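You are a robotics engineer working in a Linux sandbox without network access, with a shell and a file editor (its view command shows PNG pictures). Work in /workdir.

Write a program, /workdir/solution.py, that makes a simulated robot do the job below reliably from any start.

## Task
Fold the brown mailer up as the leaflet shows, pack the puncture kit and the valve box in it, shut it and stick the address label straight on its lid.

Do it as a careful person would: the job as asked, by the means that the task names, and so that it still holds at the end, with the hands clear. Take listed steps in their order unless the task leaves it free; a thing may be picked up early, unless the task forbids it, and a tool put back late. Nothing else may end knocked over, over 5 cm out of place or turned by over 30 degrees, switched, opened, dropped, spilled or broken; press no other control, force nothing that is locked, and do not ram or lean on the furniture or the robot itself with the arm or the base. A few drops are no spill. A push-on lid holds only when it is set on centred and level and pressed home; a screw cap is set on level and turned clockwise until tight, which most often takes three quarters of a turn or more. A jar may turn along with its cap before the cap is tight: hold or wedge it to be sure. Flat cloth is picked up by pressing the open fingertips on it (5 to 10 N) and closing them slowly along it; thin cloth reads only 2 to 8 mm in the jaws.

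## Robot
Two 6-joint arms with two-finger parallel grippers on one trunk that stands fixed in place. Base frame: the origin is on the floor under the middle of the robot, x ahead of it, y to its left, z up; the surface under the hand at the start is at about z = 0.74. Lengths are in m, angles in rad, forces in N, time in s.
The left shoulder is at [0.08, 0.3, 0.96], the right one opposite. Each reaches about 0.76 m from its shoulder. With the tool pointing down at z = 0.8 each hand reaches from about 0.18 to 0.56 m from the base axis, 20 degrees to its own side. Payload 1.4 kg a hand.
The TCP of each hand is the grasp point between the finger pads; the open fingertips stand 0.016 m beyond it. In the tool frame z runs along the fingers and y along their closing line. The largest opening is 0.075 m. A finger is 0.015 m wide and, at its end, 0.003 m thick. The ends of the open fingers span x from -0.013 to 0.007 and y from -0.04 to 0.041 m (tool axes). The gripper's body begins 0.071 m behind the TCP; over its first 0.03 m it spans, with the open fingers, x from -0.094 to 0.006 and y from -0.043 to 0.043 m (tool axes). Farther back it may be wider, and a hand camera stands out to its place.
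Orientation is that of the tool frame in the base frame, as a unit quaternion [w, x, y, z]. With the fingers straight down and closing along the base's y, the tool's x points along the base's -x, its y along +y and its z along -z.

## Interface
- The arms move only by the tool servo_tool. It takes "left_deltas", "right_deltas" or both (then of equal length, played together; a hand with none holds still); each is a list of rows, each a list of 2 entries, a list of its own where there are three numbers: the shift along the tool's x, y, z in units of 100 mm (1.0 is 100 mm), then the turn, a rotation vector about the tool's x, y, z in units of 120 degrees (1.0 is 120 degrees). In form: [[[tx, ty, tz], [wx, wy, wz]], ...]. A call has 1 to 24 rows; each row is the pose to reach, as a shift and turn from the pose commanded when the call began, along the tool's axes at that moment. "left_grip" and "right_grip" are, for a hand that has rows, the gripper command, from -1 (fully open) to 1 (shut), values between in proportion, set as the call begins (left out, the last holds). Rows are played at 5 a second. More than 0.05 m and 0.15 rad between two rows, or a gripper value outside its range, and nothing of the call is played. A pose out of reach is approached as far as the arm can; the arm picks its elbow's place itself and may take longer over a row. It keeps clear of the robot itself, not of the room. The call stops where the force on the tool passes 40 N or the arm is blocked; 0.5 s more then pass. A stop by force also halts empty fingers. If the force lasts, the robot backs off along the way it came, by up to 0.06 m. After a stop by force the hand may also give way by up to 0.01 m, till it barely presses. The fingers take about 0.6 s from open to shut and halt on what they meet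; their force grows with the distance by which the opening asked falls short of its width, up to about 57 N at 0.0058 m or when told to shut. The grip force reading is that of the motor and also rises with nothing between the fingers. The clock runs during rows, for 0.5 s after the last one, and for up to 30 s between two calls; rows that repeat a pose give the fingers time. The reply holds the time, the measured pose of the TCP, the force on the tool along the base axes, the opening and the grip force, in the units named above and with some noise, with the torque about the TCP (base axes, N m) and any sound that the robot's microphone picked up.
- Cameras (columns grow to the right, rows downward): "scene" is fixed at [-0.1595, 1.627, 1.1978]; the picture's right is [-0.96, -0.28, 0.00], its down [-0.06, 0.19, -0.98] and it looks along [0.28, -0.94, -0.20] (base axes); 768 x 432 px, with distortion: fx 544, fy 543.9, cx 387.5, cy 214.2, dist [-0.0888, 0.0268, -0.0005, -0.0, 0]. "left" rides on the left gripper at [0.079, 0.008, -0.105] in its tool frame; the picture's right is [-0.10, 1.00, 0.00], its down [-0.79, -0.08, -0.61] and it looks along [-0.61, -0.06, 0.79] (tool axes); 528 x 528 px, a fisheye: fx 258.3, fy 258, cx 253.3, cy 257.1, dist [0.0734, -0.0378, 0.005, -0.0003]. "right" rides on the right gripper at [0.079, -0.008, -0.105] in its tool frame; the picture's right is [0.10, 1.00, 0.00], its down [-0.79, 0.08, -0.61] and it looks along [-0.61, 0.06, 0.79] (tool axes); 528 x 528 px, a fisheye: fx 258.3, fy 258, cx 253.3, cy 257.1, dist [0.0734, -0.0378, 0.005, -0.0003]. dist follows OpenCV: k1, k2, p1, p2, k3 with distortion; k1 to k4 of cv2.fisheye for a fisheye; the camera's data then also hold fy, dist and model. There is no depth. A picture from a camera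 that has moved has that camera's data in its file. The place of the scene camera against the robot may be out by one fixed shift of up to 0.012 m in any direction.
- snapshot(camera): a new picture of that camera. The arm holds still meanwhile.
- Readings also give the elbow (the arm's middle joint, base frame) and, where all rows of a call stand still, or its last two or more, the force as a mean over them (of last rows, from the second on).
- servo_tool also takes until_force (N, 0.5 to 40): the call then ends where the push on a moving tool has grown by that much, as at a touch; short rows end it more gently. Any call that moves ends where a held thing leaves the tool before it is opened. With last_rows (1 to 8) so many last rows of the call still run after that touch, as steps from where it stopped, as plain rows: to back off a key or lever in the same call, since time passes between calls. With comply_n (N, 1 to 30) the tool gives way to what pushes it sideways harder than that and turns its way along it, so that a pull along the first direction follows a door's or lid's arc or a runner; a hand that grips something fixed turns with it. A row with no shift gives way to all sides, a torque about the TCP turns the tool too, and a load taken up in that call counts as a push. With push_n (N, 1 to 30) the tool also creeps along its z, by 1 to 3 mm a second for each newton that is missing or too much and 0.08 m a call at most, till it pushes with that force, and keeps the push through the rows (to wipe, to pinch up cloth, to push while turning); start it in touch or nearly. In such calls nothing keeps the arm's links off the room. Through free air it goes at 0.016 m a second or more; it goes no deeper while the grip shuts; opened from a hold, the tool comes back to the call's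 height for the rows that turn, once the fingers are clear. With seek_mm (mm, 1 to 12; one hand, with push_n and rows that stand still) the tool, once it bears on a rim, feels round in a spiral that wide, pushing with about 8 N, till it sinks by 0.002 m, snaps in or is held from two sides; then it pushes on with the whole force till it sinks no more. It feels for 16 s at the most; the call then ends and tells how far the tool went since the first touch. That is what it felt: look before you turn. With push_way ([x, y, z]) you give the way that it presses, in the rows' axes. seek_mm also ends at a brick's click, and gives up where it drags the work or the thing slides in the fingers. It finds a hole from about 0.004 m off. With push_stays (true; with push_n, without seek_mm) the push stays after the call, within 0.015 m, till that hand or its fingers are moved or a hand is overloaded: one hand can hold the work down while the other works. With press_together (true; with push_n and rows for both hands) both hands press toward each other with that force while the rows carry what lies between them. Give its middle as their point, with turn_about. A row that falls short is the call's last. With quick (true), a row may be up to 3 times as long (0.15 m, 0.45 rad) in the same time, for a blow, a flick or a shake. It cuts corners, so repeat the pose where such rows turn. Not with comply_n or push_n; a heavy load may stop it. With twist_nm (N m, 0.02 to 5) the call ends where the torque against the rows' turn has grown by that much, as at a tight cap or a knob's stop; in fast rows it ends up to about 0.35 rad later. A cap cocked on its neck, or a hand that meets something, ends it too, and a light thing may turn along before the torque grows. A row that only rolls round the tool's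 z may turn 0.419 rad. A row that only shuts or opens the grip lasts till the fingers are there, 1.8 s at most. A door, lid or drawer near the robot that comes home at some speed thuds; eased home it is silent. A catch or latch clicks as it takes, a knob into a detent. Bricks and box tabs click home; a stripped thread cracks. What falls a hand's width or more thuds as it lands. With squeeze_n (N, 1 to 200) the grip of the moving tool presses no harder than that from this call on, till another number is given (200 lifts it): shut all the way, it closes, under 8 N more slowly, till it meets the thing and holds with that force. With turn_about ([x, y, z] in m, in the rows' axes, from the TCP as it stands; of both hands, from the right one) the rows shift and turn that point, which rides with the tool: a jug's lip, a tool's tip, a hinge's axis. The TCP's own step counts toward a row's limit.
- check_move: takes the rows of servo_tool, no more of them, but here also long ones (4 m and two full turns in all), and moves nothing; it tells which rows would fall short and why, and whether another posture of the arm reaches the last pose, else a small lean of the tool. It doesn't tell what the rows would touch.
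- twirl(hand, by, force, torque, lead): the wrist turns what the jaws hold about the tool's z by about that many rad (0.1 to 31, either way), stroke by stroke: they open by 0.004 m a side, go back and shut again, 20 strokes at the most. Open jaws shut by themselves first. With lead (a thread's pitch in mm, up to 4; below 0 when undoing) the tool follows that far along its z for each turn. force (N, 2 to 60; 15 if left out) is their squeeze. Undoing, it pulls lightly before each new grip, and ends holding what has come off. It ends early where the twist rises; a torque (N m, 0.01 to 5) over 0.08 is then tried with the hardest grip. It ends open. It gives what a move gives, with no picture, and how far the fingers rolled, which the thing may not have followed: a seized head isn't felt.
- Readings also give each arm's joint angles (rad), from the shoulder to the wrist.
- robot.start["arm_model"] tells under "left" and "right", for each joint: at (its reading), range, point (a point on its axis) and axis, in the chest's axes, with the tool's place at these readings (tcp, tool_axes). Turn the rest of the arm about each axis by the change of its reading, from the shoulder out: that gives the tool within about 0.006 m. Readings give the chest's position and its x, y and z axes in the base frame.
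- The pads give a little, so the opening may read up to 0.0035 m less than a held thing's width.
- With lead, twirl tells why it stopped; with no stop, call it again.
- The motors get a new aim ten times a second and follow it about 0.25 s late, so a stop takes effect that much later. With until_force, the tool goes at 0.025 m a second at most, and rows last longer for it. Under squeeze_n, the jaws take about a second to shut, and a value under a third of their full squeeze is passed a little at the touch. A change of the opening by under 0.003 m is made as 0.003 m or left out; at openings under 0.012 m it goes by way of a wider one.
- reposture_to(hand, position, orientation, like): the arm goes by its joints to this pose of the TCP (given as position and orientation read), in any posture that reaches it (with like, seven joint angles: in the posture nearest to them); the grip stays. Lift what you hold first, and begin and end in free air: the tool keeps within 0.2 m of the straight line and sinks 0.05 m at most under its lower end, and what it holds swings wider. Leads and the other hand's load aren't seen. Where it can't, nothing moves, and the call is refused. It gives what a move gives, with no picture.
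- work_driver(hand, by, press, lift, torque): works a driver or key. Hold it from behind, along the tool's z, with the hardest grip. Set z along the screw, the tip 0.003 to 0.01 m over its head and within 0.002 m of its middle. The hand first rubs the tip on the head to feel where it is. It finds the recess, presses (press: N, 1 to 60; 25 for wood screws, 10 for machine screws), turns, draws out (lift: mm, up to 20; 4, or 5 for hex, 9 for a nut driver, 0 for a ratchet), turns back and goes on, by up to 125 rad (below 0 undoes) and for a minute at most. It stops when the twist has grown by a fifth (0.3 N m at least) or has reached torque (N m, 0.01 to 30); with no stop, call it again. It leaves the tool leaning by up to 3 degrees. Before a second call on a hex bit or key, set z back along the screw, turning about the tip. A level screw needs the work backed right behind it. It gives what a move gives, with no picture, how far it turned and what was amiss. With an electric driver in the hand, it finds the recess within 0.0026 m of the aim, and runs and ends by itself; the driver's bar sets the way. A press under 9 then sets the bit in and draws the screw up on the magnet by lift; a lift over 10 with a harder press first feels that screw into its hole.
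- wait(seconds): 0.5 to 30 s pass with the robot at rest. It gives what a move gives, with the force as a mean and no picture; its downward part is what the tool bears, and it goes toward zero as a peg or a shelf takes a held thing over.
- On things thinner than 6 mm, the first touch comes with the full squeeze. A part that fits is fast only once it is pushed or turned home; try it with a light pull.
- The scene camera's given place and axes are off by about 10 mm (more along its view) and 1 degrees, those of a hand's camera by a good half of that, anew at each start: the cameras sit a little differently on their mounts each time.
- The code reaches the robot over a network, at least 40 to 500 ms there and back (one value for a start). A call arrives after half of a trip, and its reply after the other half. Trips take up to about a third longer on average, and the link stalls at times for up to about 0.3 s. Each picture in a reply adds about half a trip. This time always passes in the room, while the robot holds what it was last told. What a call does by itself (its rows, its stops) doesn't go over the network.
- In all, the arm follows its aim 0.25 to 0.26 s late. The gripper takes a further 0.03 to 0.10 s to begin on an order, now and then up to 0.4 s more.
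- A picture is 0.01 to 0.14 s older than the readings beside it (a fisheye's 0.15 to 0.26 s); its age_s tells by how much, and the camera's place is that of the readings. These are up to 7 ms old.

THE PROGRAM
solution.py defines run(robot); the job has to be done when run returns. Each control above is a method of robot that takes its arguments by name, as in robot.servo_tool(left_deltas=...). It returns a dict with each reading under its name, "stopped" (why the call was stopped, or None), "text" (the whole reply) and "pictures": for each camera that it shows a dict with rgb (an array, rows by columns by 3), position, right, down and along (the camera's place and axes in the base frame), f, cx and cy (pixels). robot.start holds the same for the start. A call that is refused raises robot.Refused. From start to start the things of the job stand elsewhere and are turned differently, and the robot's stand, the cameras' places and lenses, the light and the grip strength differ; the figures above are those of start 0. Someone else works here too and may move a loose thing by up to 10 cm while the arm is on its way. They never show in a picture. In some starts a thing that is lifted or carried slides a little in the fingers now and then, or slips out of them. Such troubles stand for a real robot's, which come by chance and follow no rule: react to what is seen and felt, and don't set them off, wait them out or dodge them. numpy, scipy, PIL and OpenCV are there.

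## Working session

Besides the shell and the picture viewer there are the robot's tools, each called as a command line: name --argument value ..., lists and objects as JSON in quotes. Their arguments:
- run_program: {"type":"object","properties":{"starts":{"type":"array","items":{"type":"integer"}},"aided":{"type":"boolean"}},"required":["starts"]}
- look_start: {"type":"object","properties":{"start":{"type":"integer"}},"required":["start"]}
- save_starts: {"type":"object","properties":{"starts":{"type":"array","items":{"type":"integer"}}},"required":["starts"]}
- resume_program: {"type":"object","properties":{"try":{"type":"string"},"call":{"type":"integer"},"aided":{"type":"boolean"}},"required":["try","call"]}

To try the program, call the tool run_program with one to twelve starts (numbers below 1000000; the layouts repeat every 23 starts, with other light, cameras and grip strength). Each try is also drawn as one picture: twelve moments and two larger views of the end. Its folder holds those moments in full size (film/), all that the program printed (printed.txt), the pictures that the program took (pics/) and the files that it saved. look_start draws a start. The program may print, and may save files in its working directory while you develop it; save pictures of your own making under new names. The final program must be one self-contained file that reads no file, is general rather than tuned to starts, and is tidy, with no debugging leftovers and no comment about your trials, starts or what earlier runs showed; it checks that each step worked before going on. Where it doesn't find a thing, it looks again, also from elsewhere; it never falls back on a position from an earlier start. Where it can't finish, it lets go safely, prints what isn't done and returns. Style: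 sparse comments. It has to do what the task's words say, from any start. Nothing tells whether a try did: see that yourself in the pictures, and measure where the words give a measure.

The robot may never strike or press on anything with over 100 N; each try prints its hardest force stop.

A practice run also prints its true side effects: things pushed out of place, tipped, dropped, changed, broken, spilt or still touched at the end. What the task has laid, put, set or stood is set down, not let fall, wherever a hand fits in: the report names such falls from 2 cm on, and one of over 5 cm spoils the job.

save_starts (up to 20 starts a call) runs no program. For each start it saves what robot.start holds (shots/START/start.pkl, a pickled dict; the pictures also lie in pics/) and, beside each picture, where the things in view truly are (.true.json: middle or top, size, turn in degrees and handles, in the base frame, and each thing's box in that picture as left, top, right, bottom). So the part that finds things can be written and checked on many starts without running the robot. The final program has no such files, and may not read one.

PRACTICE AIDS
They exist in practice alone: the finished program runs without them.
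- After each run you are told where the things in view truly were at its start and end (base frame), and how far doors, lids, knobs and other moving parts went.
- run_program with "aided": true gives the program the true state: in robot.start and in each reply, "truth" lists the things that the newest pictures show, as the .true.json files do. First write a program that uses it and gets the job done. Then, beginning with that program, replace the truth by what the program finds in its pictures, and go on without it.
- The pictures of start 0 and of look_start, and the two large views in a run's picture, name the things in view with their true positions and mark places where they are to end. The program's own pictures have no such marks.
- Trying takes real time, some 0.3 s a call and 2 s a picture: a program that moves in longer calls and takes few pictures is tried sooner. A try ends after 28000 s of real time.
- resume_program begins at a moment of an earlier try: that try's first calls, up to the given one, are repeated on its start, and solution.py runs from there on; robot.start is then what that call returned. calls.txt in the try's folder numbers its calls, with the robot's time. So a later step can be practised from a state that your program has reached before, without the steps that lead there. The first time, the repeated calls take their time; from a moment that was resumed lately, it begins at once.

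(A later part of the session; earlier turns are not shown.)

```bash
cd /workdir/dev && cat p3_room.py p4_plan.py
```

```text
# ---------------------------------------------------------------- keeping clear

# Balls (x, y, z, radius) in mm from the fingertip, in the tool's axes.
FINGER_BALLS = vec((0, 2, -4, 4), (0, 3, -15, 6), (-10, 3, -22, 6), (-2, 6, -32, 8), (-20, 5, -36, 7), (-4, 10, -50, 10),
                   (-22, 9, -52, 9), (-40, 6, -50, 8), (-6, 13, -72, 13), (-30, 13, -72, 13), (-55, 10, -70, 11),
                   (-72, 8, -72, 9), (-87, 6, -76, 7))
BODY_BALLS = vec(*[(x, y, -102, 16) for x in (-79, -56, -32, -9) for y in (-28, 0, 28)],
                 (0, 0, -141, 11), (30, 0, -139, 13), (60, 0, -137, 14), (91, 0, -135, 22),
                 (-44, 0, -135, 29), (-44, 0, -160, 29), (-44, 0, -185, 29))
RADII = np.r_[FINGER_BALLS[:, 3], FINGER_BALLS[:, 3], BODY_BALLS[:, 3], 31, 31, 30, 40, [38] * 5, 50, 30, 20] * MM
FINGERS = 2 * len(FINGER_BALLS)
LINK = np.arange(len(RADII)) >= FINGERS + len(BODY_BALLS) - 4
# The robot keeps its own links farther apart than it does its hands.
KEEP_OFF = np.r_[0.009 * LINK[:-3], 0.02, 0.025, 0.03]
WIDE = 0.075


def hand_balls(tip, R, gap):
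    finger = FINGER_BALLS[:, :3] * MM
    local = np.vstack([finger, finger * vec(1, -1, 1), BODY_BALLS[:, :3] * MM])
    local = local + np.multiply.outer(gap, np.outer(np.repeat([0.5, -0.5, 0], [len(finger)] * 2 + [len(BODY_BALLS)]), (0, 1, 0)))
    return tip[..., None, :] + local @ np.swapaxes(R, -1, -2)


def balls(side, q, gap):
    """Centres of the balls that cover a hand and its forearm."""
    points, axes, R = chain(side, q)
    shoulder, elbow, knuckle, wrist = (points[..., k, None, :] for k in (1, 2, 3, 4))
    motor = wrist + side * axes[..., 4, None, :] * vec([0.04], [0.068]) + 0.1 * (knuckle - wrist)
    bow = np.cross(axes[..., 2, None, :], elbow - knuckle) * vec(0, 0.03, 0.06, 0.06, 0.06, 0.04, 0)[:, None]
    return np.concatenate([hand_balls(points[..., 5, :] + R @ HAND, R, gap), motor, (wrist + knuckle) / 2,
                           knuckle + (elbow - knuckle) * np.linspace(0, 1, 7)[:, None] + bow,
                           elbow + (shoulder - elbow) * vec([0.25], [0.5])], -2)


class Block:
    """An upright box."""

    def __init__(self, x, y, yaw, size, floor=TABLE):
        self.centre, self.yaw, self.half = vec(x, y, floor + size[2] / 2), yaw, vec(*size) / 2

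    def distance(self, points):
        return norm(np.maximum(np.abs((points - self.centre) @ rz(self.yaw)) - self.half, 0))

    @property
    def pose(self):
        return np.r_[self.centre[:2], self.yaw]

    def silhouette(self, eye):
        """Points on the outline as seen from eye, in the block's axes, and the way that each edge runs."""
        facing = (eye - self.centre) @ rz(self.yaw) * vec([1], [-1]) > self.half
        points, ways = [], []
        for k, a, b in product(range(3), (0, 1), (0, 1)):
            i, j = (k + 1) % 3, (k + 2) % 3
            if facing[a, i] != facing[b, j]:
                for t in np.linspace(-0.85, 0.85, int(self.half[k] / (2 * MM))):
                    points.append(np.roll((t, 1 - 2 * a, 1 - 2 * b), k) * self.half)
                    ways.append(np.eye(3)[k])
        return np.array(points), np.array(ways)

    def trace(self, view, image, least, reaches=(26, 16, 10, 6, 4, 3), height_sd=1.5 * MM):
        """Move the block so that its outline lies where the image falls off. Gives the share of it that matches."""
        start = np.r_[self.centre, self.yaw]
        x, info = start.copy(), np.diag(vec(0.03, 0.03, height_sd, 0.5) ** -2)
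        for reach in reaches:
            local, ways = self.silhouette(view.p)

            def pixels(x, ahead=0):
                return view.project(x[:3] + (local + ahead * ways) @ rz(-x[3]))

            normal = unit((pixels(x, MM) - pixels(x)) @ rz(1.571)[:2, :2])
            normal *= np.sign(((pixels(x) - view.project(x[:3])) * normal).sum(1))[:, None]
            steps = np.arange(-reach - 2, reach + 2.1, 0.5)
            line = view.sample(image, pixels(x)[:, None] + normal[:, None] * steps[None, :, None])
            score = (line[:, 1:-5] - line[:, 5:-1]) / 2 + (line[:, :-6] - line[:, 6:]) / 2
            offset, height = peak(score * np.exp(-0.5 * (steps[3:-3] / (1.5 * reach)) ** 2), steps[3:-3])
            target = pixels(x) + normal * offset[:, None]
            seen = view.inside(pixels(x))
            for _ in range(3):
                error = ((pixels(x) - target) * normal).sum(1)
                J = np.transpose([((pixels(x + d) - target) * normal).sum(1) - error for d in np.eye(4) * 1e-5]) / 1e-5
                weight = seen * (height > least) / (1 + (4 * error / reach) ** 2) / (reach / 2) ** 2
                x -= np.linalg.solve(info + J.T @ (J * weight[:, None]), info @ (x - start) + J.T @ (weight * error))
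            self.centre, self.yaw = x[:3].copy(), x[3]
        return np.sum(seen & (height > least) & (np.abs(error) < 1 + 1.2 * MM * norm(J[:, :3]))) / max(seen.sum(), 0.7 * len(seen))

    def outline(self, inset=0):
        corners = vec((1, 1, 0), (-1, 1, 0), (-1, -1, 0), (1, -1, 0)) * (self.half - inset)
        edges = [np.linspace(a, b, int(norm(b - a) / 0.015) + 2) for a, b in zip(corners, np.roll(corners, 1, 0))]
        return self.centre + np.vstack(edges) @ rz(-self.yaw)

    def frame(self):
        return np.vstack([self.outline() + level * self.half * UP for level in (-1, 0, 1)])


SHELF = Block(0, 0, 0, (0.3, 0.84, 0.063), 0.83)
SHELF_MARGIN = 0.02


def card_distance(shape, points, without=()):
    best = np.full(points.shape[:-1], np.inf)
    for k, name in enumerate(NAMES):
        if name not in without:
            local = (points - shape.t[k]) @ shape.R[k]
            best = np.minimum(best, np.hypot(np.maximum(beyond_outline(k, local[..., :2]), 0), local[..., 2]))
    return best - CARD / 2 * MM


def apart(a, b):
    """Least room between two arms' balls; b may hold several poses."""
    pad = RADII + KEEP_OFF
    b = b.reshape(-1, 3)
    squares = (a * a).sum(-1)[..., None] + (b * b).sum(-1) - 2 * a @ b.T
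    return (np.sqrt(np.maximum(squares, 0)) - pad[:, None] - np.resize(pad, len(b))).min((-1, -2))


class Room:
    """What the arms must stay clear of, and ways round it."""

    def __init__(self, body, eyes):
        self.body, self.eyes = body, eyes
        self.blocks = {}
        self.table = Block(0.5, 0, 0, (0.7, 1, 0))

    def without(self, *names):
        room = copy(self)
        room.blocks = {name: block for name, block in self.blocks.items() if name not in names}
        return room

    def on_table(self, points):
        """How far the points are inside the table's edge."""
        return (self.table.half - np.abs((points - self.table.centre) @ rz(self.table.yaw)))[..., :2].min(-1)

    def set_off(self, view, hide=True):
        """Mark where the view has bare table behind the mailer, and what other things may hide."""
        view.backdrop = np.zeros_like(view.clear)
        cv2.fillPoly(view.backdrop, [np.int32(view.project(self.table.outline(0.015)))], 1)
        for name, block in [("shelf", SHELF), *self.blocks.items()]:
            view.paint(view.clear if hide and name in ("shelf", "feeder") else view.backdrop, block.frame())
        return view

    def other(self, arm):
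        return self.body.arms[arm.side > 0]

    def standing(self, arm):
        return balls(arm.side, np.array([inverse(arm.side, *pose) for pose in (arm.aim, arm.command)]), arm.gap)

    def free(self, centres):
        """Room between the balls and everything but the mailer, the other arm and, for fingers, the table."""
        room = SHELF.distance(centres) - SHELF_MARGIN
        room[..., FINGERS:] = np.minimum(room, centres[..., 2] - TABLE)[..., FINGERS:]
        room[..., 0] = np.minimum(room[..., 0], self.on_table(centres[..., 0, :]) + 0.02 + 10 * np.maximum(centres[..., 0, 2] - TABLE - 8 * MM, 0))
        for block in self.blocks.values():
            room = np.minimum(room, block.distance(centres))
        return (room - RADII).min(-1)

    def clearance(self, arm, q, gap):
        centres = balls(arm.side, q, gap)
        near = np.minimum(card_distance(self.eyes.shape, centres), centres[..., 2] - TABLE) - RADII
        room = [near.min(-1), self.free(centres), apart(centres, self.standing(self.other(arm)))]
        if arm.cargo is not None:
            tip, R = forward(arm.side, q)
            points = tip[..., None, :] + arm.cargo @ np.swapaxes(R, -1, -2)
            room += [card_distance(self.eyes.shape, points).min(-1)] + [block.distance(points).min(-1) for block in self.blocks.values()]
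        return np.min(room, 0)

    def home(self, arm):
        return vec(0.27, 0.34 * arm.side, 0.97), DOWN

    def route(self, arm, goal, gap, margin=0.018):
        """Joint angles along a short way to the goal that keeps clear; it may be tight only near its ends."""
        side, poses = arm.side, [arm.aim, goal, self.home(arm)]
        for (tip, R), length in product(poses[:2], (0.03, 0.07, 0.13, 0.22)):
            back = unit((foot(side) - tip) * vec(1, 1, 0))
            for way in (UP, -R[:, 2], unit(UP + back), unit(UP - self.eyes.shape.R[0][:, 1])):
                poses.append((tip + length * way, R))
            poses.append((tip + length * UP + 0.3 * length * back, tool(deg(np.arctan2(-back[1], -back[0])), 25)))
        nodes = np.array([inverse(side, *pose) for pose in poses])
        nodes = np.vstack([nodes[:2], nodes[2:][leeway(nodes[2:]) > 0.03]])
        ends = balls(side, nodes[:2], gap)
        tight = self.clearance(arm, nodes[:2], gap) - 1.5 * MM
        marks = balls(side, nodes, gap)[:, [0, FINGERS - 1, FINGERS + 15, -12]]
        lengths = norm(marks[:, None] - marks[None]).max(-1) + 0.02 * norm(nodes[:, None] - nodes[None])

        def steps(i, j):
            return nodes[i] + np.linspace(0, 1, int(lengths[i, j] / 0.008) + 2)[1:, None] * (nodes[j] - nodes[i])

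        def lack(i, j):
            q = steps(i, j)
            gone = norm(balls(side, q, gap)[:, None, :FINGERS] - ends[None, :, :FINGERS]).max(-1)
            needed = np.minimum(margin, (tight + 0.12 * gone).min(1))
            return max(0, (needed - self.clearance(arm, q, gap)).max())

        queue, reached = [(0, 0, False, [0])], set()
        while True:
            _, cost, checked, way = heappop(queue)
            if way[-1] in reached:
                continue
            if not checked and len(way) > 1:
                cost += 100 * lack(*way[-2:])
                heappush(queue, (cost + lengths[way[-1], 1], cost, True, way))
                continue
            if way[-1] == 1:
                log("   route", way, "cost %.2f" % cost, "tight", tight * 1e3)  # DEV
                return np.vstack([steps(i, j) for i, j in zip(way, way[1:])])
            reached.add(way[-1])
            for j in set(range(len(nodes))) - reached:
                onward = cost + lengths[way[-1], j] + 0.02
                heappush(queue, (onward + lengths[j, 1], onward, False, way + [j]))

    def go(self, arm, tip, R, gap=None, speed=0.14):
        """Take the hand to a pose through free air, opening it to gap once it is clear of things."""
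        def roomy(q):
            return np.minimum(self.clearance(arm, q, arm.gap), self.clearance(arm, q, gap)) > 0.014

        if gap is not None and abs(gap - arm.gap) > 4 * MM and not roomy(inverse(arm.side, *arm.aim)):
            way = self.route(arm, self.home(arm), arm.gap)
            self.body.play({arm: list(zip(*forward(arm.side, way[:roomy(way).argmax() + 1])))}, speed)
        way = self.route(arm, (tip, R), arm.gap if gap is None else gap)
        self.body.play({arm: list(zip(*forward(arm.side, way)))}, speed, None if gap is None else {arm: 1 - 2 * gap / WIDE})


# ---------------------------------------------------------------- choosing how to do a step

# A fingertip pose in the mailer's frame, with the jaws' gap and the force to exert.
Key = namedtuple("Key", "tip R gap push")
Plan = namedtuple("Plan", "score step arm way seat")
TILTS = np.array([tool(*a) for a in product(range(0, 360, 30), (-20, 0, 20, 40), (-45, -30, -15, 0, 15, 30, 45))])
TURNS = np.arccos(np.clip((np.einsum("aij,bij->ab", TILTS, TILTS) - 1) / 2, -1, 1))
ENOUGH = 0.02


def stacked(keys):
    return Key(*map(np.array, zip(*keys)))


def pick(keys, index):
    return Key(*(a[index] for a in keys))


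def placed(key, pose):
    """The key's fingertip pose in the room, for a mailer at pose (x, y, yaw)."""
    turn = rz(pose[..., 2])
    return apply(turn, key.tip) + pose[..., :3] * vec(1, 1, 0) + TABLE * UP, turn @ key.R


def stylus(point, R, push=(0, 0, 0)):
    """The shut fingers with their lowest corner at point (mm)."""
    corner = -6 * np.tanh(20 * R[..., 2:, 0]) * R[..., 0]
    return Key((np.asarray(point) - corner) * MM, R, 0.0, wrench(push))


def bent(state, **angles):
    state = state.copy()
    for name, angle in angles.items():
        state[2 + INDEX[name]] = rad(angle)
    return state


def local_shape(state):
    return Shape(np.r_[0, 0, 0, state[3:]])


def from_card(centres, states, without=(), skip=0):
    """Room between balls in the mailer's frame and the card in any of the states; skip leaves the fingertips out."""
    keep = np.flatnonzero((np.arange(centres.shape[-2]) >= FINGERS) | (np.arange(centres.shape[-2]) % (FINGERS // 2) >= skip))
    points = centres[..., keep, :] + TABLE * UP
    near = np.min([card_distance(local_shape(state), points, without) for state in states], 0)
    return (np.minimum(near, points[..., 2] - TABLE) - RADII[keep]).min(-1)


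def ease_at(room, arm, keys, pose):
    """The room that an arm has at the keys, and the balls that it fills; those of its links as they are commanded."""
    q = inverse(arm.side, *placed(keys, pose))
    told = q + joint_loads(arm.side, q, keys.push @ rz(-pose[..., 2])) * (1 / STIFFNESS + FLEX)
    centres, as_told = balls(arm.side, q, keys.gap), balls(arm.side, told, keys.gap)
    ease = np.minimum.reduce([0.1 * leeway(q), 0.1 * leeway(told) + 0.01, room.free(centres),
                              (SHELF.distance(as_told) - SHELF_MARGIN - RADII).min(-1)])
    return ease, np.where(LINK[:, None], as_told, centres)


def links_from_card(centres, state, pose):
    return (card_distance(Shape(np.r_[pose[:3], state[3:]]), centres[..., LINK, :]) - RADII[LINK]).min(-1)


class Step:
    """One piece of work: the ways to go about it, the keys of each, and how the other hand may hold the mailer."""
    hold, angle, after = None, None, {}
    # The room that it wants, and poses of the mailer (x, y, yaw in degrees) near which it tends to have it.
    need, spots = 0.016, [(0.42, 0.04, -90)]

    def offer(self, ways, keys, states, merit, choices=60):
        """Keep the ways for which the mailer itself leaves most room; each key goes with a state of the mailer."""
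        best = np.argsort(-merit)[:min(choices, (merit > 0).sum() + 1)]
        self.ways, self.keys, self.states, self.merit = [ways[k] for k in best], pick(keys, best), states, merit[best]

    def ease(self, room, arm, keys, pose):
        ease, centres = ease_at(room, arm, keys, pose)
        links = [links_from_card(centres[:, k], state, pose) for k, state in enumerate(self.states)]
        return np.minimum(ease, np.transpose(links)), centres

    def candidates(self, room, arm, pose):
        ease, centres = self.ease(room, arm, self.keys, pose)
        return [(min(e, ENOUGH, m) + 0.1 * (min(e, 0.05) + m), arm, *rest)
                for e, m, *rest in zip(ease.min(1), self.merit, self.ways, centres)]

    def best(self, room, pose, least=-1):
        """The plan with most room; below least, its score is only an upper bound."""
        found = [way for arm in room.body.arms for way in self.candidates(room, arm, pose)]
        best, seats = Plan(-1, self, None, None, None), {}
        for score, arm, way, worker in sorted(found, key=lambda f: -f[0])[:10]:
            seat = None
            if self.hold and score > max(best.score, least):
                if arm not in seats:
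                    seats[arm] = self.hold.seats(room, room.other(arm), pose, self.states[::2])
                some, ease, centres = seats[arm]
                ease = np.min([ease] + [apart(centres, pose) for pose in worker], 0)
                seat = self.hold.ways[some[ease.argmax()]]
                score = min(score, min(ease.max(), ENOUGH) + 0.2 * ease.max())
            if score > best.score:
                best = Plan(score, self, arm, way, seat)
        return best

    def perform(self, job, arm, way, seat):
        holder = job.room.other(arm)
        job.park(arm if self.hold else holder)
        if self.hold:
            self.hold.take(job, holder, seat)
        self.do(job, arm, way, seat)
        job.eyes.expect(10, **self.after)
        if self.hold:
            job.park(arm)
            self.hold.release(job, holder, seat)


class Either:
    """Steps that do the same; whichever has most room is taken."""

    def __init__(self, *steps):
        self.steps, self.need, self.spots = steps, steps[0].need, steps[0].spots

    def best(self, room, pose, least=-1):
        return max((step.best(room, pose, least) for step in self.steps), key=lambda plan: plan.score)


class Hold(Step):
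    """Ways for a hand to keep the mailer in place; the last key of each is the one that is held."""

    def seats(self, room, arm, pose, states):
        ease, centres = ease_at(room, arm, self.keys, pose)
        ease = np.minimum(ease.min(1), self.merit)
        some = np.argsort(-ease)[:250]
        links = [links_from_card(centres[some, -1], state, pose) for state in states]
        return some, np.min([ease[some]] + links, 0), centres[some, -1]


# ---------------------------------------------------------------- where to put the mailer

GRID = np.stack(np.meshgrid(np.arange(0.27, 0.64, 0.015), np.arange(-0.245, 0.36, 0.015), rad(np.arange(-180, 180, 7.5)),
                            indexing="ij"), -1)


def wrap(angle):
    return (angle + np.pi) % (2 * np.pi) - np.pi


def between(a, b, count):
    step = b - a
    step[2] = wrap(step[2])
    return a + np.linspace(0, 1, count)[:, None] * step


def travel(a, b):
    return norm((b - a)[..., :2]) + 0.15 * np.abs(wrap((b - a)[..., 2]))


def lack_of_room(steps, room, pose, enough=np.inf):
    """By how much the tightest of the steps falls short; the reckoning ends once that passes enough."""
    lack = -np.inf
    for step in steps:
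        if lack < enough:
            lack = max(lack, step.need - step.best(room, pose, step.need - enough).score)
    return lack


class Floor:
    """The poses to which the mailer, folded as it is, can be slid without meeting anything."""

    def __init__(self, room, state):
        self.room, self.start = room, state[:3]
        shape, outside = local_shape(state), np.ones((400, 400), np.uint8)
        for R, t, outline in zip(shape.R, shape.t, OUTLINES):
            cv2.fillConvexPoly(outside, np.int32(np.round((outline @ R[:2, :2].T + t[:2]) / (2 * MM) + 200)), 0)
        self.field = cv2.distanceTransform(outside, cv2.DIST_L2, 5) * 2 * MM
        self.feet = vec(*product((-0.083, 0.083), (-0.062, 0.062), [0]), shape.at("back", 0, 116) * vec(1, 1, 0))
        self.things = np.vstack([block.outline() for block in room.blocks.values()] + [vec(0.1, 0, 0)])
        self.poses = np.vstack([GRID.reshape(-1, 3), self.start])
        clear = np.concatenate([self.clearance(part) for part in np.array_split(self.poses, 20)])
        index = np.arange(len(self.poses) - 1).reshape(GRID.shape[:3])
        near = np.flatnonzero(travel(self.start, self.poses) < 0.03)
        pairs = [(index[1:], index[:-1]), (index[:, 1:], index[:, :-1]), (index, np.roll(index, 1, 2)),
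                 (near, np.full_like(near, len(self.poses) - 1))]
        a, b = (np.concatenate([pair[k].ravel() for pair in pairs]) for k in (0, 1))
        tight = np.minimum(clear[a], clear[b])
        a, b, tight = (v[tight > min(0.012, clear[-1] - 2 * MM)] for v in (a, b, tight))
        cost = (travel(self.poses[a], self.poses[b]) + 1e-6) * (1 + 200 * np.maximum(0.025 - tight, 0))
        self.cost, self.before = dijkstra(coo_matrix((cost, (a, b)), (len(clear),) * 2), False, len(clear) - 1, True)
        self.cost[:-1][clear[:-1] < 0.014] = np.inf

    def distance(self, poses, points):
        """From the card, with the mailer at each pose, to the nearest of the points."""
        local = (points - poses[..., None, :]) @ rz(poses[..., 2])
        cells = np.clip(np.round(local[..., :2] / (2 * MM) + 200).astype(int), 0, 399)
        return self.field[cells[..., 1], cells[..., 0]].min(-1)

    def clearance(self, poses):
        feet = self.feet @ rz(-poses[..., 2]) + poses[..., None, :]
        return np.minimum(self.distance(poses, self.things), self.room.on_table(feet).min(-1) + 0.01)

    def way_to(self, goal):
        """Poses along a way to the goal, in as few straight slides as may be."""
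        stops = [np.where(np.isfinite(self.cost), travel(goal, self.poses), np.inf).argmin()]
        while self.before[stops[-1]] >= 0:
            stops.append(self.before[stops[-1]])
        stops, way = self.poses[stops], [self.start]
        while len(stops) > 1:
            for k, stop in enumerate(stops[:-1]):
                leg = between(way[-1], stop, int(travel(way[-1], stop) / 0.008) + 2)
                if self.clearance(leg).min() > min(self.clearance(stops[k:]).min(), 0.025) - 3 * MM:
                    break
            way, stops = way + list(leg[1:]), stops[:k + 1]
        return np.array(way)

    def place_for(self, steps):
        """A pose at which the steps have room, or the roomiest found; poses near one that fails are tried late."""
        spots = np.array(steps[0].spots) * (1, 1, rad(1))
        doubt = 0.3 * self.cost + travel(self.poses[:, None], spots).min(1)
        best = lack_of_room(steps, self.room, self.start), self.start
        for tries in range(150):
            k = doubt.argmin()
            if best[0] <= max(tries - 25, 0) * 0.08 * MM or not np.isfinite(doubt[k]):
                break
            lack = lack_of_room(steps, self.room, self.poses[k], best[0])
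            log("    try", self.poses[k] * (1e3, 1e3, deg(1)), "lack %.1f" % (lack * 1e3))  # DEV
            if lack < max(best[0] - MM, 1e-9):
                best = lack, self.poses[k]
            doubt += (0.02 + 5 * min(lack, 0.02)) * np.exp(-(travel(self.poses, self.poses[k]) / 0.05) ** 2)
        return best[1]
```

```bash
cd /workdir/dev && cat p2_eyes.py
```

```text
# ---------------------------------------------------------------- cameras

class View:
    """A hand camera's picture, with its fisheye model and pose."""

    def __init__(self, picture, white=np.ones(3)):
        self.p = np.array(picture["position"], float)
        self.R = Rotation.from_matrix(np.array([picture[k] for k in ("right", "down", "along")]).T).as_matrix()
        self.f, self.c = vec(picture["f"], picture["fy"]), vec(picture["cx"], picture["cy"])
        self.k, self.white = np.array(picture["dist"], float), white
        self.rgb = cv2.GaussianBlur(np.asarray(picture["rgb"], np.float32), (0, 0), 0.7) / np.float32(white)
        self.clear = np.uint8(norm((np.indices(self.rgb.shape[:2])[::-1].transpose(1, 2, 0) - self.c) / self.f) < 1.13)
        self.backdrop = np.ones_like(self.clear)

    @cached_property
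    def light(self):
        return self.rgb.mean(2)

    @cached_property
    def brown(self):
        return self.rgb[..., 0] - self.rgb[..., 2]

    @cached_property
    def headroom(self):
        """How much redder than blue card would show there; glare leaves little."""
        return np.clip(np.log((255 / self.white[0] + 8) / (self.rgb[..., 2] + 8)), 0.1, 0.45)

    @cached_property
    def card(self):
        """About 1 on card and 0 on the table."""
        return np.clip(np.log((self.rgb[..., 0] + 8) / (self.rgb[..., 2] + 8)) / self.headroom, 0, 1)

    @cached_property
    def red(self):
        """Above 0 on red, below 0 on green, about 0 on card and table."""
        return self.rgb @ np.float32([1, -2, 1]) / (self.light + 15)

    @cached_property
    def glow(self):
        return np.log(self.light + 30)

    @cached_property
    def votes(self):
        """At half size: how much each pixel speaks for or against the mailer's covering it."""
        vote = np.clip(4 * self.card - 2, -1, self.backdrop) * np.clip(8 * self.headroom - 0.8, 0, 1)
        return np.float32(vote * self.clear * (np.abs(self.red) < 0.4))[::2, ::2].copy()

    def table_colour(self):
        pixels = self.project(vec(*product(np.arange(0.3, 0.65, 0.01), np.arange(-0.45, 0.45, 0.01), [TABLE])))
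        colours = self.rgb[tuple(np.int32(pixels[self.inside(pixels)]).T[::-1])]
        colours = colours[(colours.min(1) > 60) & (colours.max(1) < 240)]
        tint = colours[:, 0] / colours[:, 2]
        grey = np.median(colours[np.abs(tint - np.percentile(tint, 20, method="lower")) < 0.06], 0)
        return grey / grey.mean()

    def stretch(self, angle):
        s = angle * angle
        return 1 + s * (self.k[0] + s * (self.k[1] + s * (self.k[2] + s * self.k[3])))

    def project(self, points):
        X = (points - self.p) @ self.R
        r = np.maximum(np.hypot(X[..., 0], X[..., 1]), 1e-12)
        angle = np.minimum(np.arctan2(r, X[..., 2]), 1.7)
        return X[..., :2] * (angle * self.stretch(angle) / r)[..., None] * self.f + self.c

    def rays(self, pixels):
        m = (pixels - self.c) / self.f
        d = np.maximum(norm(m), 1e-9)
        angle = d
        for _ in range(6):
            angle = d / self.stretch(angle)
        return np.concatenate([m * (np.sin(angle) / d)[..., None], np.cos(angle)[..., None]], -1) @ self.R.T

    def on_level(self, pixels, z):
        d = self.rays(pixels)
        return self.p + d * ((z - self.p[2]) / np.minimum(d[..., 2], -1e-3))[..., None]

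    def inside(self, pixels):
        """Whether the pixels show the room, not the robot's own arms or the lens's rim."""
        return self.sample(self.clear, pixels) > 0

    def slope(self, points, normal):
        """By how many pixels the points move along the normals for each metre that they move."""
        return np.stack([((self.project(points + d) - self.project(points)) * normal).sum(1) for d in np.eye(3) * 1e-5], 1) / 1e-5

    def paint(self, mask, points):
        """Clear the mask where a convex thing with these points shows."""
        points = points[unit(points - self.p) @ self.R[:, 2] > 0.1]
        if len(points) > 2:
            cv2.fillConvexPoly(mask, cv2.convexHull(np.int32(self.project(points).round())), 0)

    def blot(self, centres, radii):
        """Mark what these balls hide."""
        for centre, radius in zip(centres, radii):
            ray = unit(centre - self.p)
            across = unit(np.cross(ray, self.R[:, 0] + 0.01))
            self.paint(self.clear, centre + radius * polar(np.arange(0, 360, 22.5)).T @ [across, np.cross(ray, across)])

    def sample(self, image, pixels):
        return map_coordinates(image, [pixels[..., 1], pixels[..., 0]], order=1)


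# ---------------------------------------------------------------- the mailer's shape

CARD, TOP = 3.0, 58.0


def blank_panels():
    """name: (parent, point on the crease, its axis, outline), in mm on the flat blank."""
    def both(half):
        return half + [(-x, y) for x, y in half[::-1]]

    panels = {
        "base": (None, None, None, both([(83.2, -61.5), (83.2, 61.5)])),
        "front": ("base", (0, -61.5), (-1, 0), both([(12, -116.5), (80, -116.5), (80, -61.5)])),
        "back": ("base", (0, 61.5), (1, 0), both([(80, 61.5), (80, 116.5)])),
        "lid": ("back", (0, 116.5), (1, 0), both([(72.5, 116.5), (72.5, 236.2)])),
        "tuck": ("lid", (0, 236.2), (1, 0), both([(68, 236.2), (68, 266), (62.3, 278.4), (50, 283.8)])),
    }
    ear = [(80, 64), (136.7, 64), (136.7, 100.5), (111, 112.8), (80, 114.8)]
    sides = {
        "front_ear": ("front", 80, [(x, -y) for x, y in ear[::-1]]),
        "back_ear": ("back", 80, ear),
        "outer": ("base", 83.2, [(83.2, -61.5), (138.3, -61.5), (138.3, 61.5), (83.2, 61.5)]),
        "top": ("outer", 138.3, [(138.3, -59.5), (145.1, -59.2), (145.1, 59.2), (138.3, 59.5)]),
        "inner": ("top", 145.1, [(145.1, -59.2), (198.6, -56.5), (198.6, 56.5), (145.1, 59.2)]),
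        "wing": ("lid", 72, [(72, 120), (82, 124), (94, 132.3), (106.8, 149), (117.8, 170), (118, 213), (72, 229.3)]),
    }
    for s, end in ((1, "_r"), (-1, "_l")):
        for name, (parent, x, outline) in sides.items():
            panels[name + end] = (parent + end * (parent in sides), (s * x, 0), (0, -s),
                                  [(s * x, y) for x, y in outline[::s]])
    return panels


PANELS = blank_panels()
NAMES = list(PANELS)
# The state is x, y, yaw, the crease angles, and how far the whole is rocked about the back crease.
INDEX = {name: k for k, name in enumerate(NAMES + ["rock"])}
STATE = 2 + len(INDEX)
PARENT = [INDEX.get(PANELS[name][0]) for name in NAMES]
OUTLINES = [np.array(PANELS[name][3]) * MM for name in NAMES]
MOVES_WITH = np.eye(len(NAMES), dtype=bool)
for _k, _parent in enumerate(PARENT[1:], 1):
    MOVES_WITH[_k] |= MOVES_WITH[_parent]
SLOTS = [vec(x, y, 0) * MM for x in (-77.6, 77.6) for y in (-31.5, 31.5)]


def beyond_outline(k, points):
    along = unit(np.roll(OUTLINES[k], -1, 0) - OUTLINES[k])
    normal = np.c_[along[:, 1], -along[:, 0]]
    return (points @ normal.T - (OUTLINES[k] * normal).sum(1)).max(-1)


def edge_samples():
    """Points along each panel's outline, the outward way at each, and whether the card is cut there."""
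    samples = []
    for k, outline in enumerate(OUTLINES):
        joined = [j for j, parent in enumerate(PARENT) if parent == k or j == PARENT[k]]
        for a, b in zip(outline, np.roll(outline, -1, 0)):
            notch = NAMES[k] == "front" and abs(a[0] + b[0]) < MM and abs(a[0]) < 20 * MM
            count = 0 if notch else int(norm(b - a) / (5 * MM))
            for point in a + (np.arange(count)[:, None] + 0.5) / max(count, 1) * (b - a):
                cut = min(beyond_outline(j, point) for j in joined) > MM
                samples.append((k, [*point, 0], unit(vec(b[1] - a[1], a[0] - b[0], 0)), cut))
    return map(np.array, zip(*samples))


EDGE_PANEL, EDGE_POINT, EDGE_OUT, EDGE_CUT = edge_samples()
CONTOURS = [np.vstack([np.linspace((*a, 0), (*b, 0), int(norm(b - a) / 0.02) + 1, endpoint=False)
                       for a, b in zip(outline, np.roll(outline, -1, 0))]) for outline in OUTLINES]
# Visible edge points; along is a millimetre of the edge in the picture, and plain tells that the table lies behind.
Edges = namedtuple("Edges", "panel points pixels normal along plain")


class Shape:
    """The mailer at a state: a pose for the mid-plane of each panel."""

    def __init__(self, state):
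        middle, flat, hinge = vec(*state[:2], TABLE + CARD / 2 * MM), rz(state[2]), vec(*PANELS["back"][1], 0) * MM
        self.R = [flat @ rx(-state[-1])]
        self.t = [middle + (flat - self.R[0]) @ hinge]
        self.pivot, self.axis = [middle], [UP]
        for k, name in enumerate(NAMES[1:], 1):
            R, t = self.R[PARENT[k]], self.t[PARENT[k]]
            point, axis = vec(*PANELS[name][1], 0) * MM, vec(*PANELS[name][2], 0)
            turned = R @ rot(axis * state[2 + k])
            self.R.append(turned)
            self.t.append(t + R @ point - turned @ point)
            self.pivot.append(t + R @ point)
            self.axis.append(R @ axis)
        self.R, self.t, self.pivot, self.axis = map(np.array, (self.R, self.t, self.pivot, self.axis))

    def at(self, name, x, y, z=0.0):
        return self.t[INDEX[name]] + self.R[INDEX[name]] @ vec(x, y, z) * MM

    def first_hit(self, origin, rays):
        """Distance to, and number of, the first panel on each ray (-1 for none)."""
        best, which = np.full(len(rays), np.inf), np.full(len(rays), -1)
        for k, outline in enumerate(OUTLINES):
            o, d = (origin - self.t[k]) @ self.R[k], rays @ self.R[k]
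            reach = -o[2] / np.where(np.abs(d[:, 2]) < 1e-9, 1e-9, d[:, 2])
            hit = o[:2] + reach[:, None] * d[:, :2]
            along = np.roll(outline, -1, 0) - outline
            normal = np.c_[along[:, 1], -along[:, 0]]
            ok = (reach > 0) & (reach < best) & np.all(hit @ normal.T <= (outline * normal).sum(1) + 1e-12, 1)
            best[ok], which[ok] = reach[ok], k
        return best, which

    @cached_property
    def contours(self):
        return [t + contour @ R.T for R, t, contour in zip(self.R, self.t, CONTOURS)]

    def cover(self, view):
        """The picture's votes for the mailer's lying like this, in square pixels."""
        mask, start = np.zeros(view.votes.shape, np.uint8), 0
        pixels = np.int32(8 * view.project(np.vstack(self.contours)))
        for contour in CONTOURS:
            cv2.fillPoly(mask, [pixels[start:start + len(contour)]], 1, shift=4)
            start += len(contour)
        return 4 * cv2.mean(view.votes, mask)[0] * cv2.countNonZero(mask)

    def edges(self, view, panels=None):
        k = np.arange(len(EDGE_PANEL)) if panels is None else np.flatnonzero(panels[EDGE_PANEL])
        R = self.R[EDGE_PANEL[k]]
        points, out, up = apply(R, EDGE_POINT[k]) + self.t[EDGE_PANEL[k]], apply(R, EDGE_OUT[k]), R[:, :, 2]
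        sight, run = unit(points - view.p), np.cross(out, up)
        across = unit(np.cross(run, sight))
        across *= np.where((across * out).sum(1) < 0, -1, 1)[:, None]
        seen = self.first_hit(view.p, sight)[0] > norm(points - view.p) - 1.5 * MM
        points = points + up * np.sign((across * up).sum(1))[:, None] * CARD / 2 * MM
        pixels = view.project(points)
        along = view.project(points + run * MM) - pixels
        normal = unit(np.c_[along[:, 1], -along[:, 0]])
        normal *= np.sign(((view.project(points + across * MM) - pixels) * normal).sum(1))[:, None]
        i = np.flatnonzero(seen & view.inside(pixels) & (norm(along) > 0.2))
        beside = pixels[i] + vec(2, 7)[:, None, None] * normal[i]
        near, far = self.first_hit(view.p, view.rays(beside.reshape(-1, 2)))[1].reshape(2, -1)
        behind = np.where(near < 0, far, near)
        facing = self.R[behind, :, 2]
        flush = (np.abs((facing * up[i]).sum(1)) > 0.94) & (np.abs(((points[i] - self.t[behind]) * facing).sum(1)) < 8 * MM)
        keep = ((behind < 0) | EDGE_CUT[k[i]] & ~flush) & view.inside(beside[1])
        plain, i = ((behind < 0) & (view.sample(view.backdrop, beside[1]) > 0))[keep], i[keep]
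        return Edges(EDGE_PANEL[k[i]], points[i], pixels[i], normal[i], along[i], plain)

    def motion(self, points, panels):
        """How points on the given panels move with the state."""
        swing = np.cross(self.axis[None], points[:, None] - self.pivot[None])
        return np.concatenate([np.broadcast_to(np.eye(3)[:2], (len(points), 2, 3)), swing * MOVES_WITH[panels][..., None],
                               -swing[:, [INDEX["back"]]]], 1)


# ---------------------------------------------------------------- estimating

CAL = len(CAL_MEAN)
PLAY_SD = vec(1.5, 1.5, 1.5, 2.5, 2.5, 4) * 1e-3
PALM = vec(*product((-94, -40, -3), np.linspace(-43, 43, 7), (-110, -86))) * MM
MATCH = 0.55


def peak(score, steps):
    """Sub-step place and height of each row's maximum."""
    rows, k = np.arange(len(score)), np.clip(score.argmax(1), 1, score.shape[1] - 2)
    a, b, c = score[rows, k - 1], score[rows, k], score[rows, k + 1]
    return steps[k] + (steps[1] - steps[0]) * np.clip((a - c) / np.minimum(2 * (a - 2 * b + c), -1e-6), -1, 1), b


def contrast(view, edges, reach):
    """Steps across each edge, and how plainly an edge shows at each; 1 is just enough."""
    steps = np.arange(-reach - 3, reach + 3.1, 0.5)
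    line = edges.pixels[:, None] + edges.normal[:, None] * steps[:, None]
    brown, card, light = (view.sample(image, line) for image in (view.brown, view.card, view.light))
    onto_table = (card[:, :-12] > 0.6) & (card[:, 12:] < 0.55) & (light[:, 12:] > 0.35 * light[:, :-12])
    glow = view.sample(view.glow, line + vec(-4, -2, 0, 2, 4)[:, None, None, None] * edges.along[:, None]).mean(0)
    return steps[6:-6], np.where(edges.plain[:, None], onto_table * (brown[:, 4:-8] - brown[:, 8:-4]) / 6,
                                 np.abs(glow[:, 4:-8] - glow[:, 8:-4]) * (card[:, :-12] > 0.5) / 0.05)


def likeness(state, views, panels=None):
    """How well the views bear a state out: by the area covered and, for the given panels, by their edges."""
    shape = Shape(state)
    score = -4e5 * max(TABLE - 4 * MM - np.vstack(shape.contours)[:, 2].min(), 0)
    for view in views:
        score += shape.cover(view)
        if panels is not None:
            edges = shape.edges(view, panels)
            score += 30 * norm(edges.along) @ (np.tanh(contrast(view, edges, 1.5)[1].max(1) / 2) - 0.45)
    return score


def best_pose(state, views, shift=0.015, turn=0.1):
    def at(step):
        return np.r_[state[:3] + step * (shift, shift, turn), state[3:]]

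    return at(minimize(lambda step: -likeness(at(step), views), np.zeros(3), method="Nelder-Mead",
                       options=dict(initial_simplex=np.eye(4, 3), xatol=0.1, fatol=np.inf, maxfev=150)).x)


def best_of(states, views, expected):
    """The likeliest of some states that differ in their creases."""
    moving = np.ptp(states, axis=0)[2:] > 0
    panels = MOVES_WITH @ moving[:-1] | moving[-1]
    return max(states, key=lambda state: likeness(state, views, panels) - 400 * np.abs(state - expected)[3:].sum())


class Eyes:
    """One Gaussian belief over the mailer's state and both arms' calibration, refined by every picture."""

    def __init__(self, body):
        self.body = body
        self.x = np.r_[np.zeros(STATE), CAL_MEAN, CAL_MEAN]
        self.P = np.diag(np.r_[np.full(STATE, 1e-4), CAL_SD, CAL_SD] ** 2)
        self.lens = {}
        for arm in body.arms:
            picture = body.robot.start["pictures"][arm.name]
            self.lens[arm] = self.place(arm, View(picture, self.place(arm, View(picture)).table_colour()))

    @property
    def shape(self):
        return Shape(self.x[:STATE])

    def cal_slice(self, arm):
        start = STATE + CAL * (arm.side < 0)
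        return slice(start, start + CAL)

    def doubt(self, k, sd, value=None):
        self.P[k, :] = self.P[:, k] = 0
        self.P[k, k] = sd ** 2
        if value is not None:
            self.x[k] = value

    def expect(self, sd=8, **angles):
        for name, angle in angles.items():
            self.doubt(2 + INDEX[name], rad(sd), None if angle is None else rad(angle))

    def moved(self, shift=3 * MM, turn=2, pose=(None,) * 3):
        for k, sd in enumerate((shift, shift, rad(turn))):
            self.doubt(k, sd, pose[k])

    def angle(self, name):
        return deg(self.x[2 + INDEX[name]])

    def view(self, arm):
        picture = self.body.robot.snapshot(camera=arm.name)["pictures"][arm.name]
        view = self.place(arm, View(picture, self.lens[arm].white))
        record(self, view, picture)  # DEV
        return view

    def place(self, arm, view):
        """Give a view its true pose, and mask what the arms hide."""
        R = view.R @ arm.mount[1].T
        view.arm, view.way, view.gap, view.load = arm, arm.way.copy(), arm.gap, arm.load
        view.q = inverse(arm.side, view.p - R @ arm.mount[0], R)
        view.p, view.R = self.camera(view, arm.cal, np.zeros(6))
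        centres = np.vstack([balls(a.side, inverse(a.side, *a.pose), a.gap) for a in self.body.arms])
        ahead = norm(centres - view.p) > 0.065
        view.blot(centres[ahead], np.tile(RADII, 2)[ahead] + 1.5 * MM)
        view.paint(view.clear, view.p + (PALM - arm.mount[0]) @ arm.mount[1] @ view.R.T)
        for holder in self.body.arms:
            if holder.cargo is not None:
                view.paint(view.clear, holder.tip + 1.1 * holder.cargo @ holder.pose[1].T)
        return view

    def camera(self, view, cal, play):
        arm = view.arm
        tip, R = forward(arm.side, view.q + arm.slack(view.q, view.way, cal) - FLEX * view.load + play)
        return tip + R @ (arm.mount[0] + cal[18:21]), R @ rot(cal[21:24]) @ arm.mount[1]

    def camera_motion(self, view):
        """How the camera shifts and turns with the calibration and with the joints' play."""
        points, axes = joint_axes(view.arm.side, view.q)
        joints = np.c_[np.cross(axes, view.p - points), axes].T
        R, none = view.R @ view.arm.mount[1].T, np.zeros((3, 3))
        sag = gravity_torque(view.arm.side, view.q)
        return np.hstack([joints, -joints * sag, -joints * view.way, np.vstack([R, none]), np.vstack([none, R])]), joints

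    def loosen(self, name, sd):
        k = 2 + INDEX[name]
        self.P[k, k] = max(self.P[k, k], rad(sd) ** 2)

    def telling(self, view):
        """The information on the state that a picture from there would give."""
        shape = self.shape
        edges = shape.edges(view)
        J = apply(shape.motion(edges.points, edges.panel), view.slope(edges.points, edges.normal))
        J *= (np.where(edges.plain, 0.2, 0.08) / np.maximum(0.7 * norm(edges.along), 1))[:, None]
        return J.T @ J

    def search(self, views, before, wide=False):
        """Move the belief to the state that the views bear out best, however far off; before is the state that it came from."""
        state = self.x[:STATE].copy()
        loose = [k for k in range(3, STATE) if self.P[k, k] > rad(5) ** 2]
        starts = np.unique([state, before, np.r_[state[:3], before[3:]]], axis=0).tolist()
        if wide:
            starts += [np.r_[state[:3] + (*0.07 * polar(way), rad(turn)), state[3:]] for way in (0, 120, 240) for turn in range(0, 360, 45)]
        state = max((best_pose(np.array(start), views) for start in starts), key=partial(likeness, views=views))
        for spread in (1, 0.25) if loose else ():
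            change = np.r_[0, 0, 0, self.x[3:STATE] - before[3:]]
            if spread == 1 and (np.abs(change) > 0.2).sum() > 1:
                state = best_of(np.r_[state[:3], before[3:]] + np.arange(0, 1.25, 0.04)[:, None] * change, views, self.x[:STATE])
            for k in loose:
                span = rad(3) * np.arange(-40, 41) if spread == 1 and (abs(change[k]) > 0.2 or wide or self.P[k, k] > 0.2) else rad(2) * np.arange(-10, 11)
                span = span[(state[k] + span > -0.35) & (state[k] + span < 2.3)]
                state = best_of(state + span[:, None] * np.eye(STATE)[k], views, self.x[:STATE])
            state = best_pose(state, views, 0.005, 0.03)
        self.moved(8 * MM, 4, state[:3])
        for k in loose:
            self.doubt(k, rad(6), state[k])

    def matches(self, view, shape, reach):
        """Points on the card's edges, each in its panel's axes, and the pixels where the picture has them."""
        edges = shape.edges(view)
        steps, score = contrast(view, edges, reach if reach > 3 else 3)
        offset, height = peak(score * np.exp(-0.5 * (steps / (1.5 * reach)) ** 2), steps)
        found = (height > 1) & (edges.plain | (reach < 7))
        local = apply(shape.R[edges.panel].transpose(0, 2, 1), edges.points - shape.t[edges.panel])
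        view.expected = edges.plain.sum()
        return Edges(*(a[found] for a in edges._replace(points=local, pixels=edges.pixels + edges.normal * offset[:, None])))

    def fit(self, views, reaches=(12, 8, 5, 3, 3)):
        """Refine the belief so that the model's edges lie on those in the views, if enough of its outline then does."""
        n = len(self.x)
        prior = np.r_[self.x, np.zeros(6 * len(views))]
        info = np.diag(np.r_[np.zeros(n), np.tile(PLAY_SD ** -2, len(views))])
        info[:n, :n] = np.linalg.inv(self.P)
        x = prior.copy()

        def place(i, view):
            view.p, view.R = self.camera(view, x[self.cal_slice(view.arm)], x[n + 6 * i:n + 6 * i + 6])

        for reach in reaches:
            shape, found = Shape(x[:STATE]), []
            for i, view in enumerate(views):
                place(i, view)
                found.append(self.matches(view, shape, reach))
            for _ in range(3):
                shape, H, g = Shape(x[:STATE]), info.copy(), info @ (x - prior)
                for i, (view, edges) in enumerate(zip(views, found)):
                    place(i, view)
                    points = apply(shape.R[edges.panel], edges.points) + shape.t[edges.panel]
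                    error = ((view.project(points) - edges.pixels) * edges.normal).sum(1)
                    slope = view.slope(points, edges.normal)
                    by_camera = -np.c_[slope, np.cross(points - view.p, slope)]
                    by_cal, by_play = self.camera_motion(view)
                    J = np.zeros((len(points), len(x)))
                    J[:, :STATE] = apply(shape.motion(points, edges.panel), slope)
                    J[:, self.cal_slice(view.arm)] = by_camera @ by_cal
                    J[:, n + 6 * i:n + 6 * i + 6] = by_camera @ by_play
                    scale = np.hypot(reach / 5, np.where(edges.plain, 0.4, 1) * MM * norm(slope))
                    weight = np.where(edges.plain, 0.25, 0.1) / (scale ** 2 + error ** 2)
                    H += J.T @ (J * weight[:, None])
                    g += J.T @ (weight * error)
                    view.matched = (edges.plain & (np.abs(error) < 2.5 * scale)).sum()
                x -= np.linalg.solve(H, g)
        share = (sum(view.matched for view in views) + 15) / (sum(view.expected for view in views) + 15)
        if share > MATCH:
            self.x, self.P = x[:n], np.linalg.inv(H)[:n, :n]
            for arm in self.body.arms:
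                self.body.rebase(arm, self.x[self.cal_slice(arm)].copy())
        else:
            x = prior
        for i, view in enumerate(views):
            place(i, view)
        return share
```

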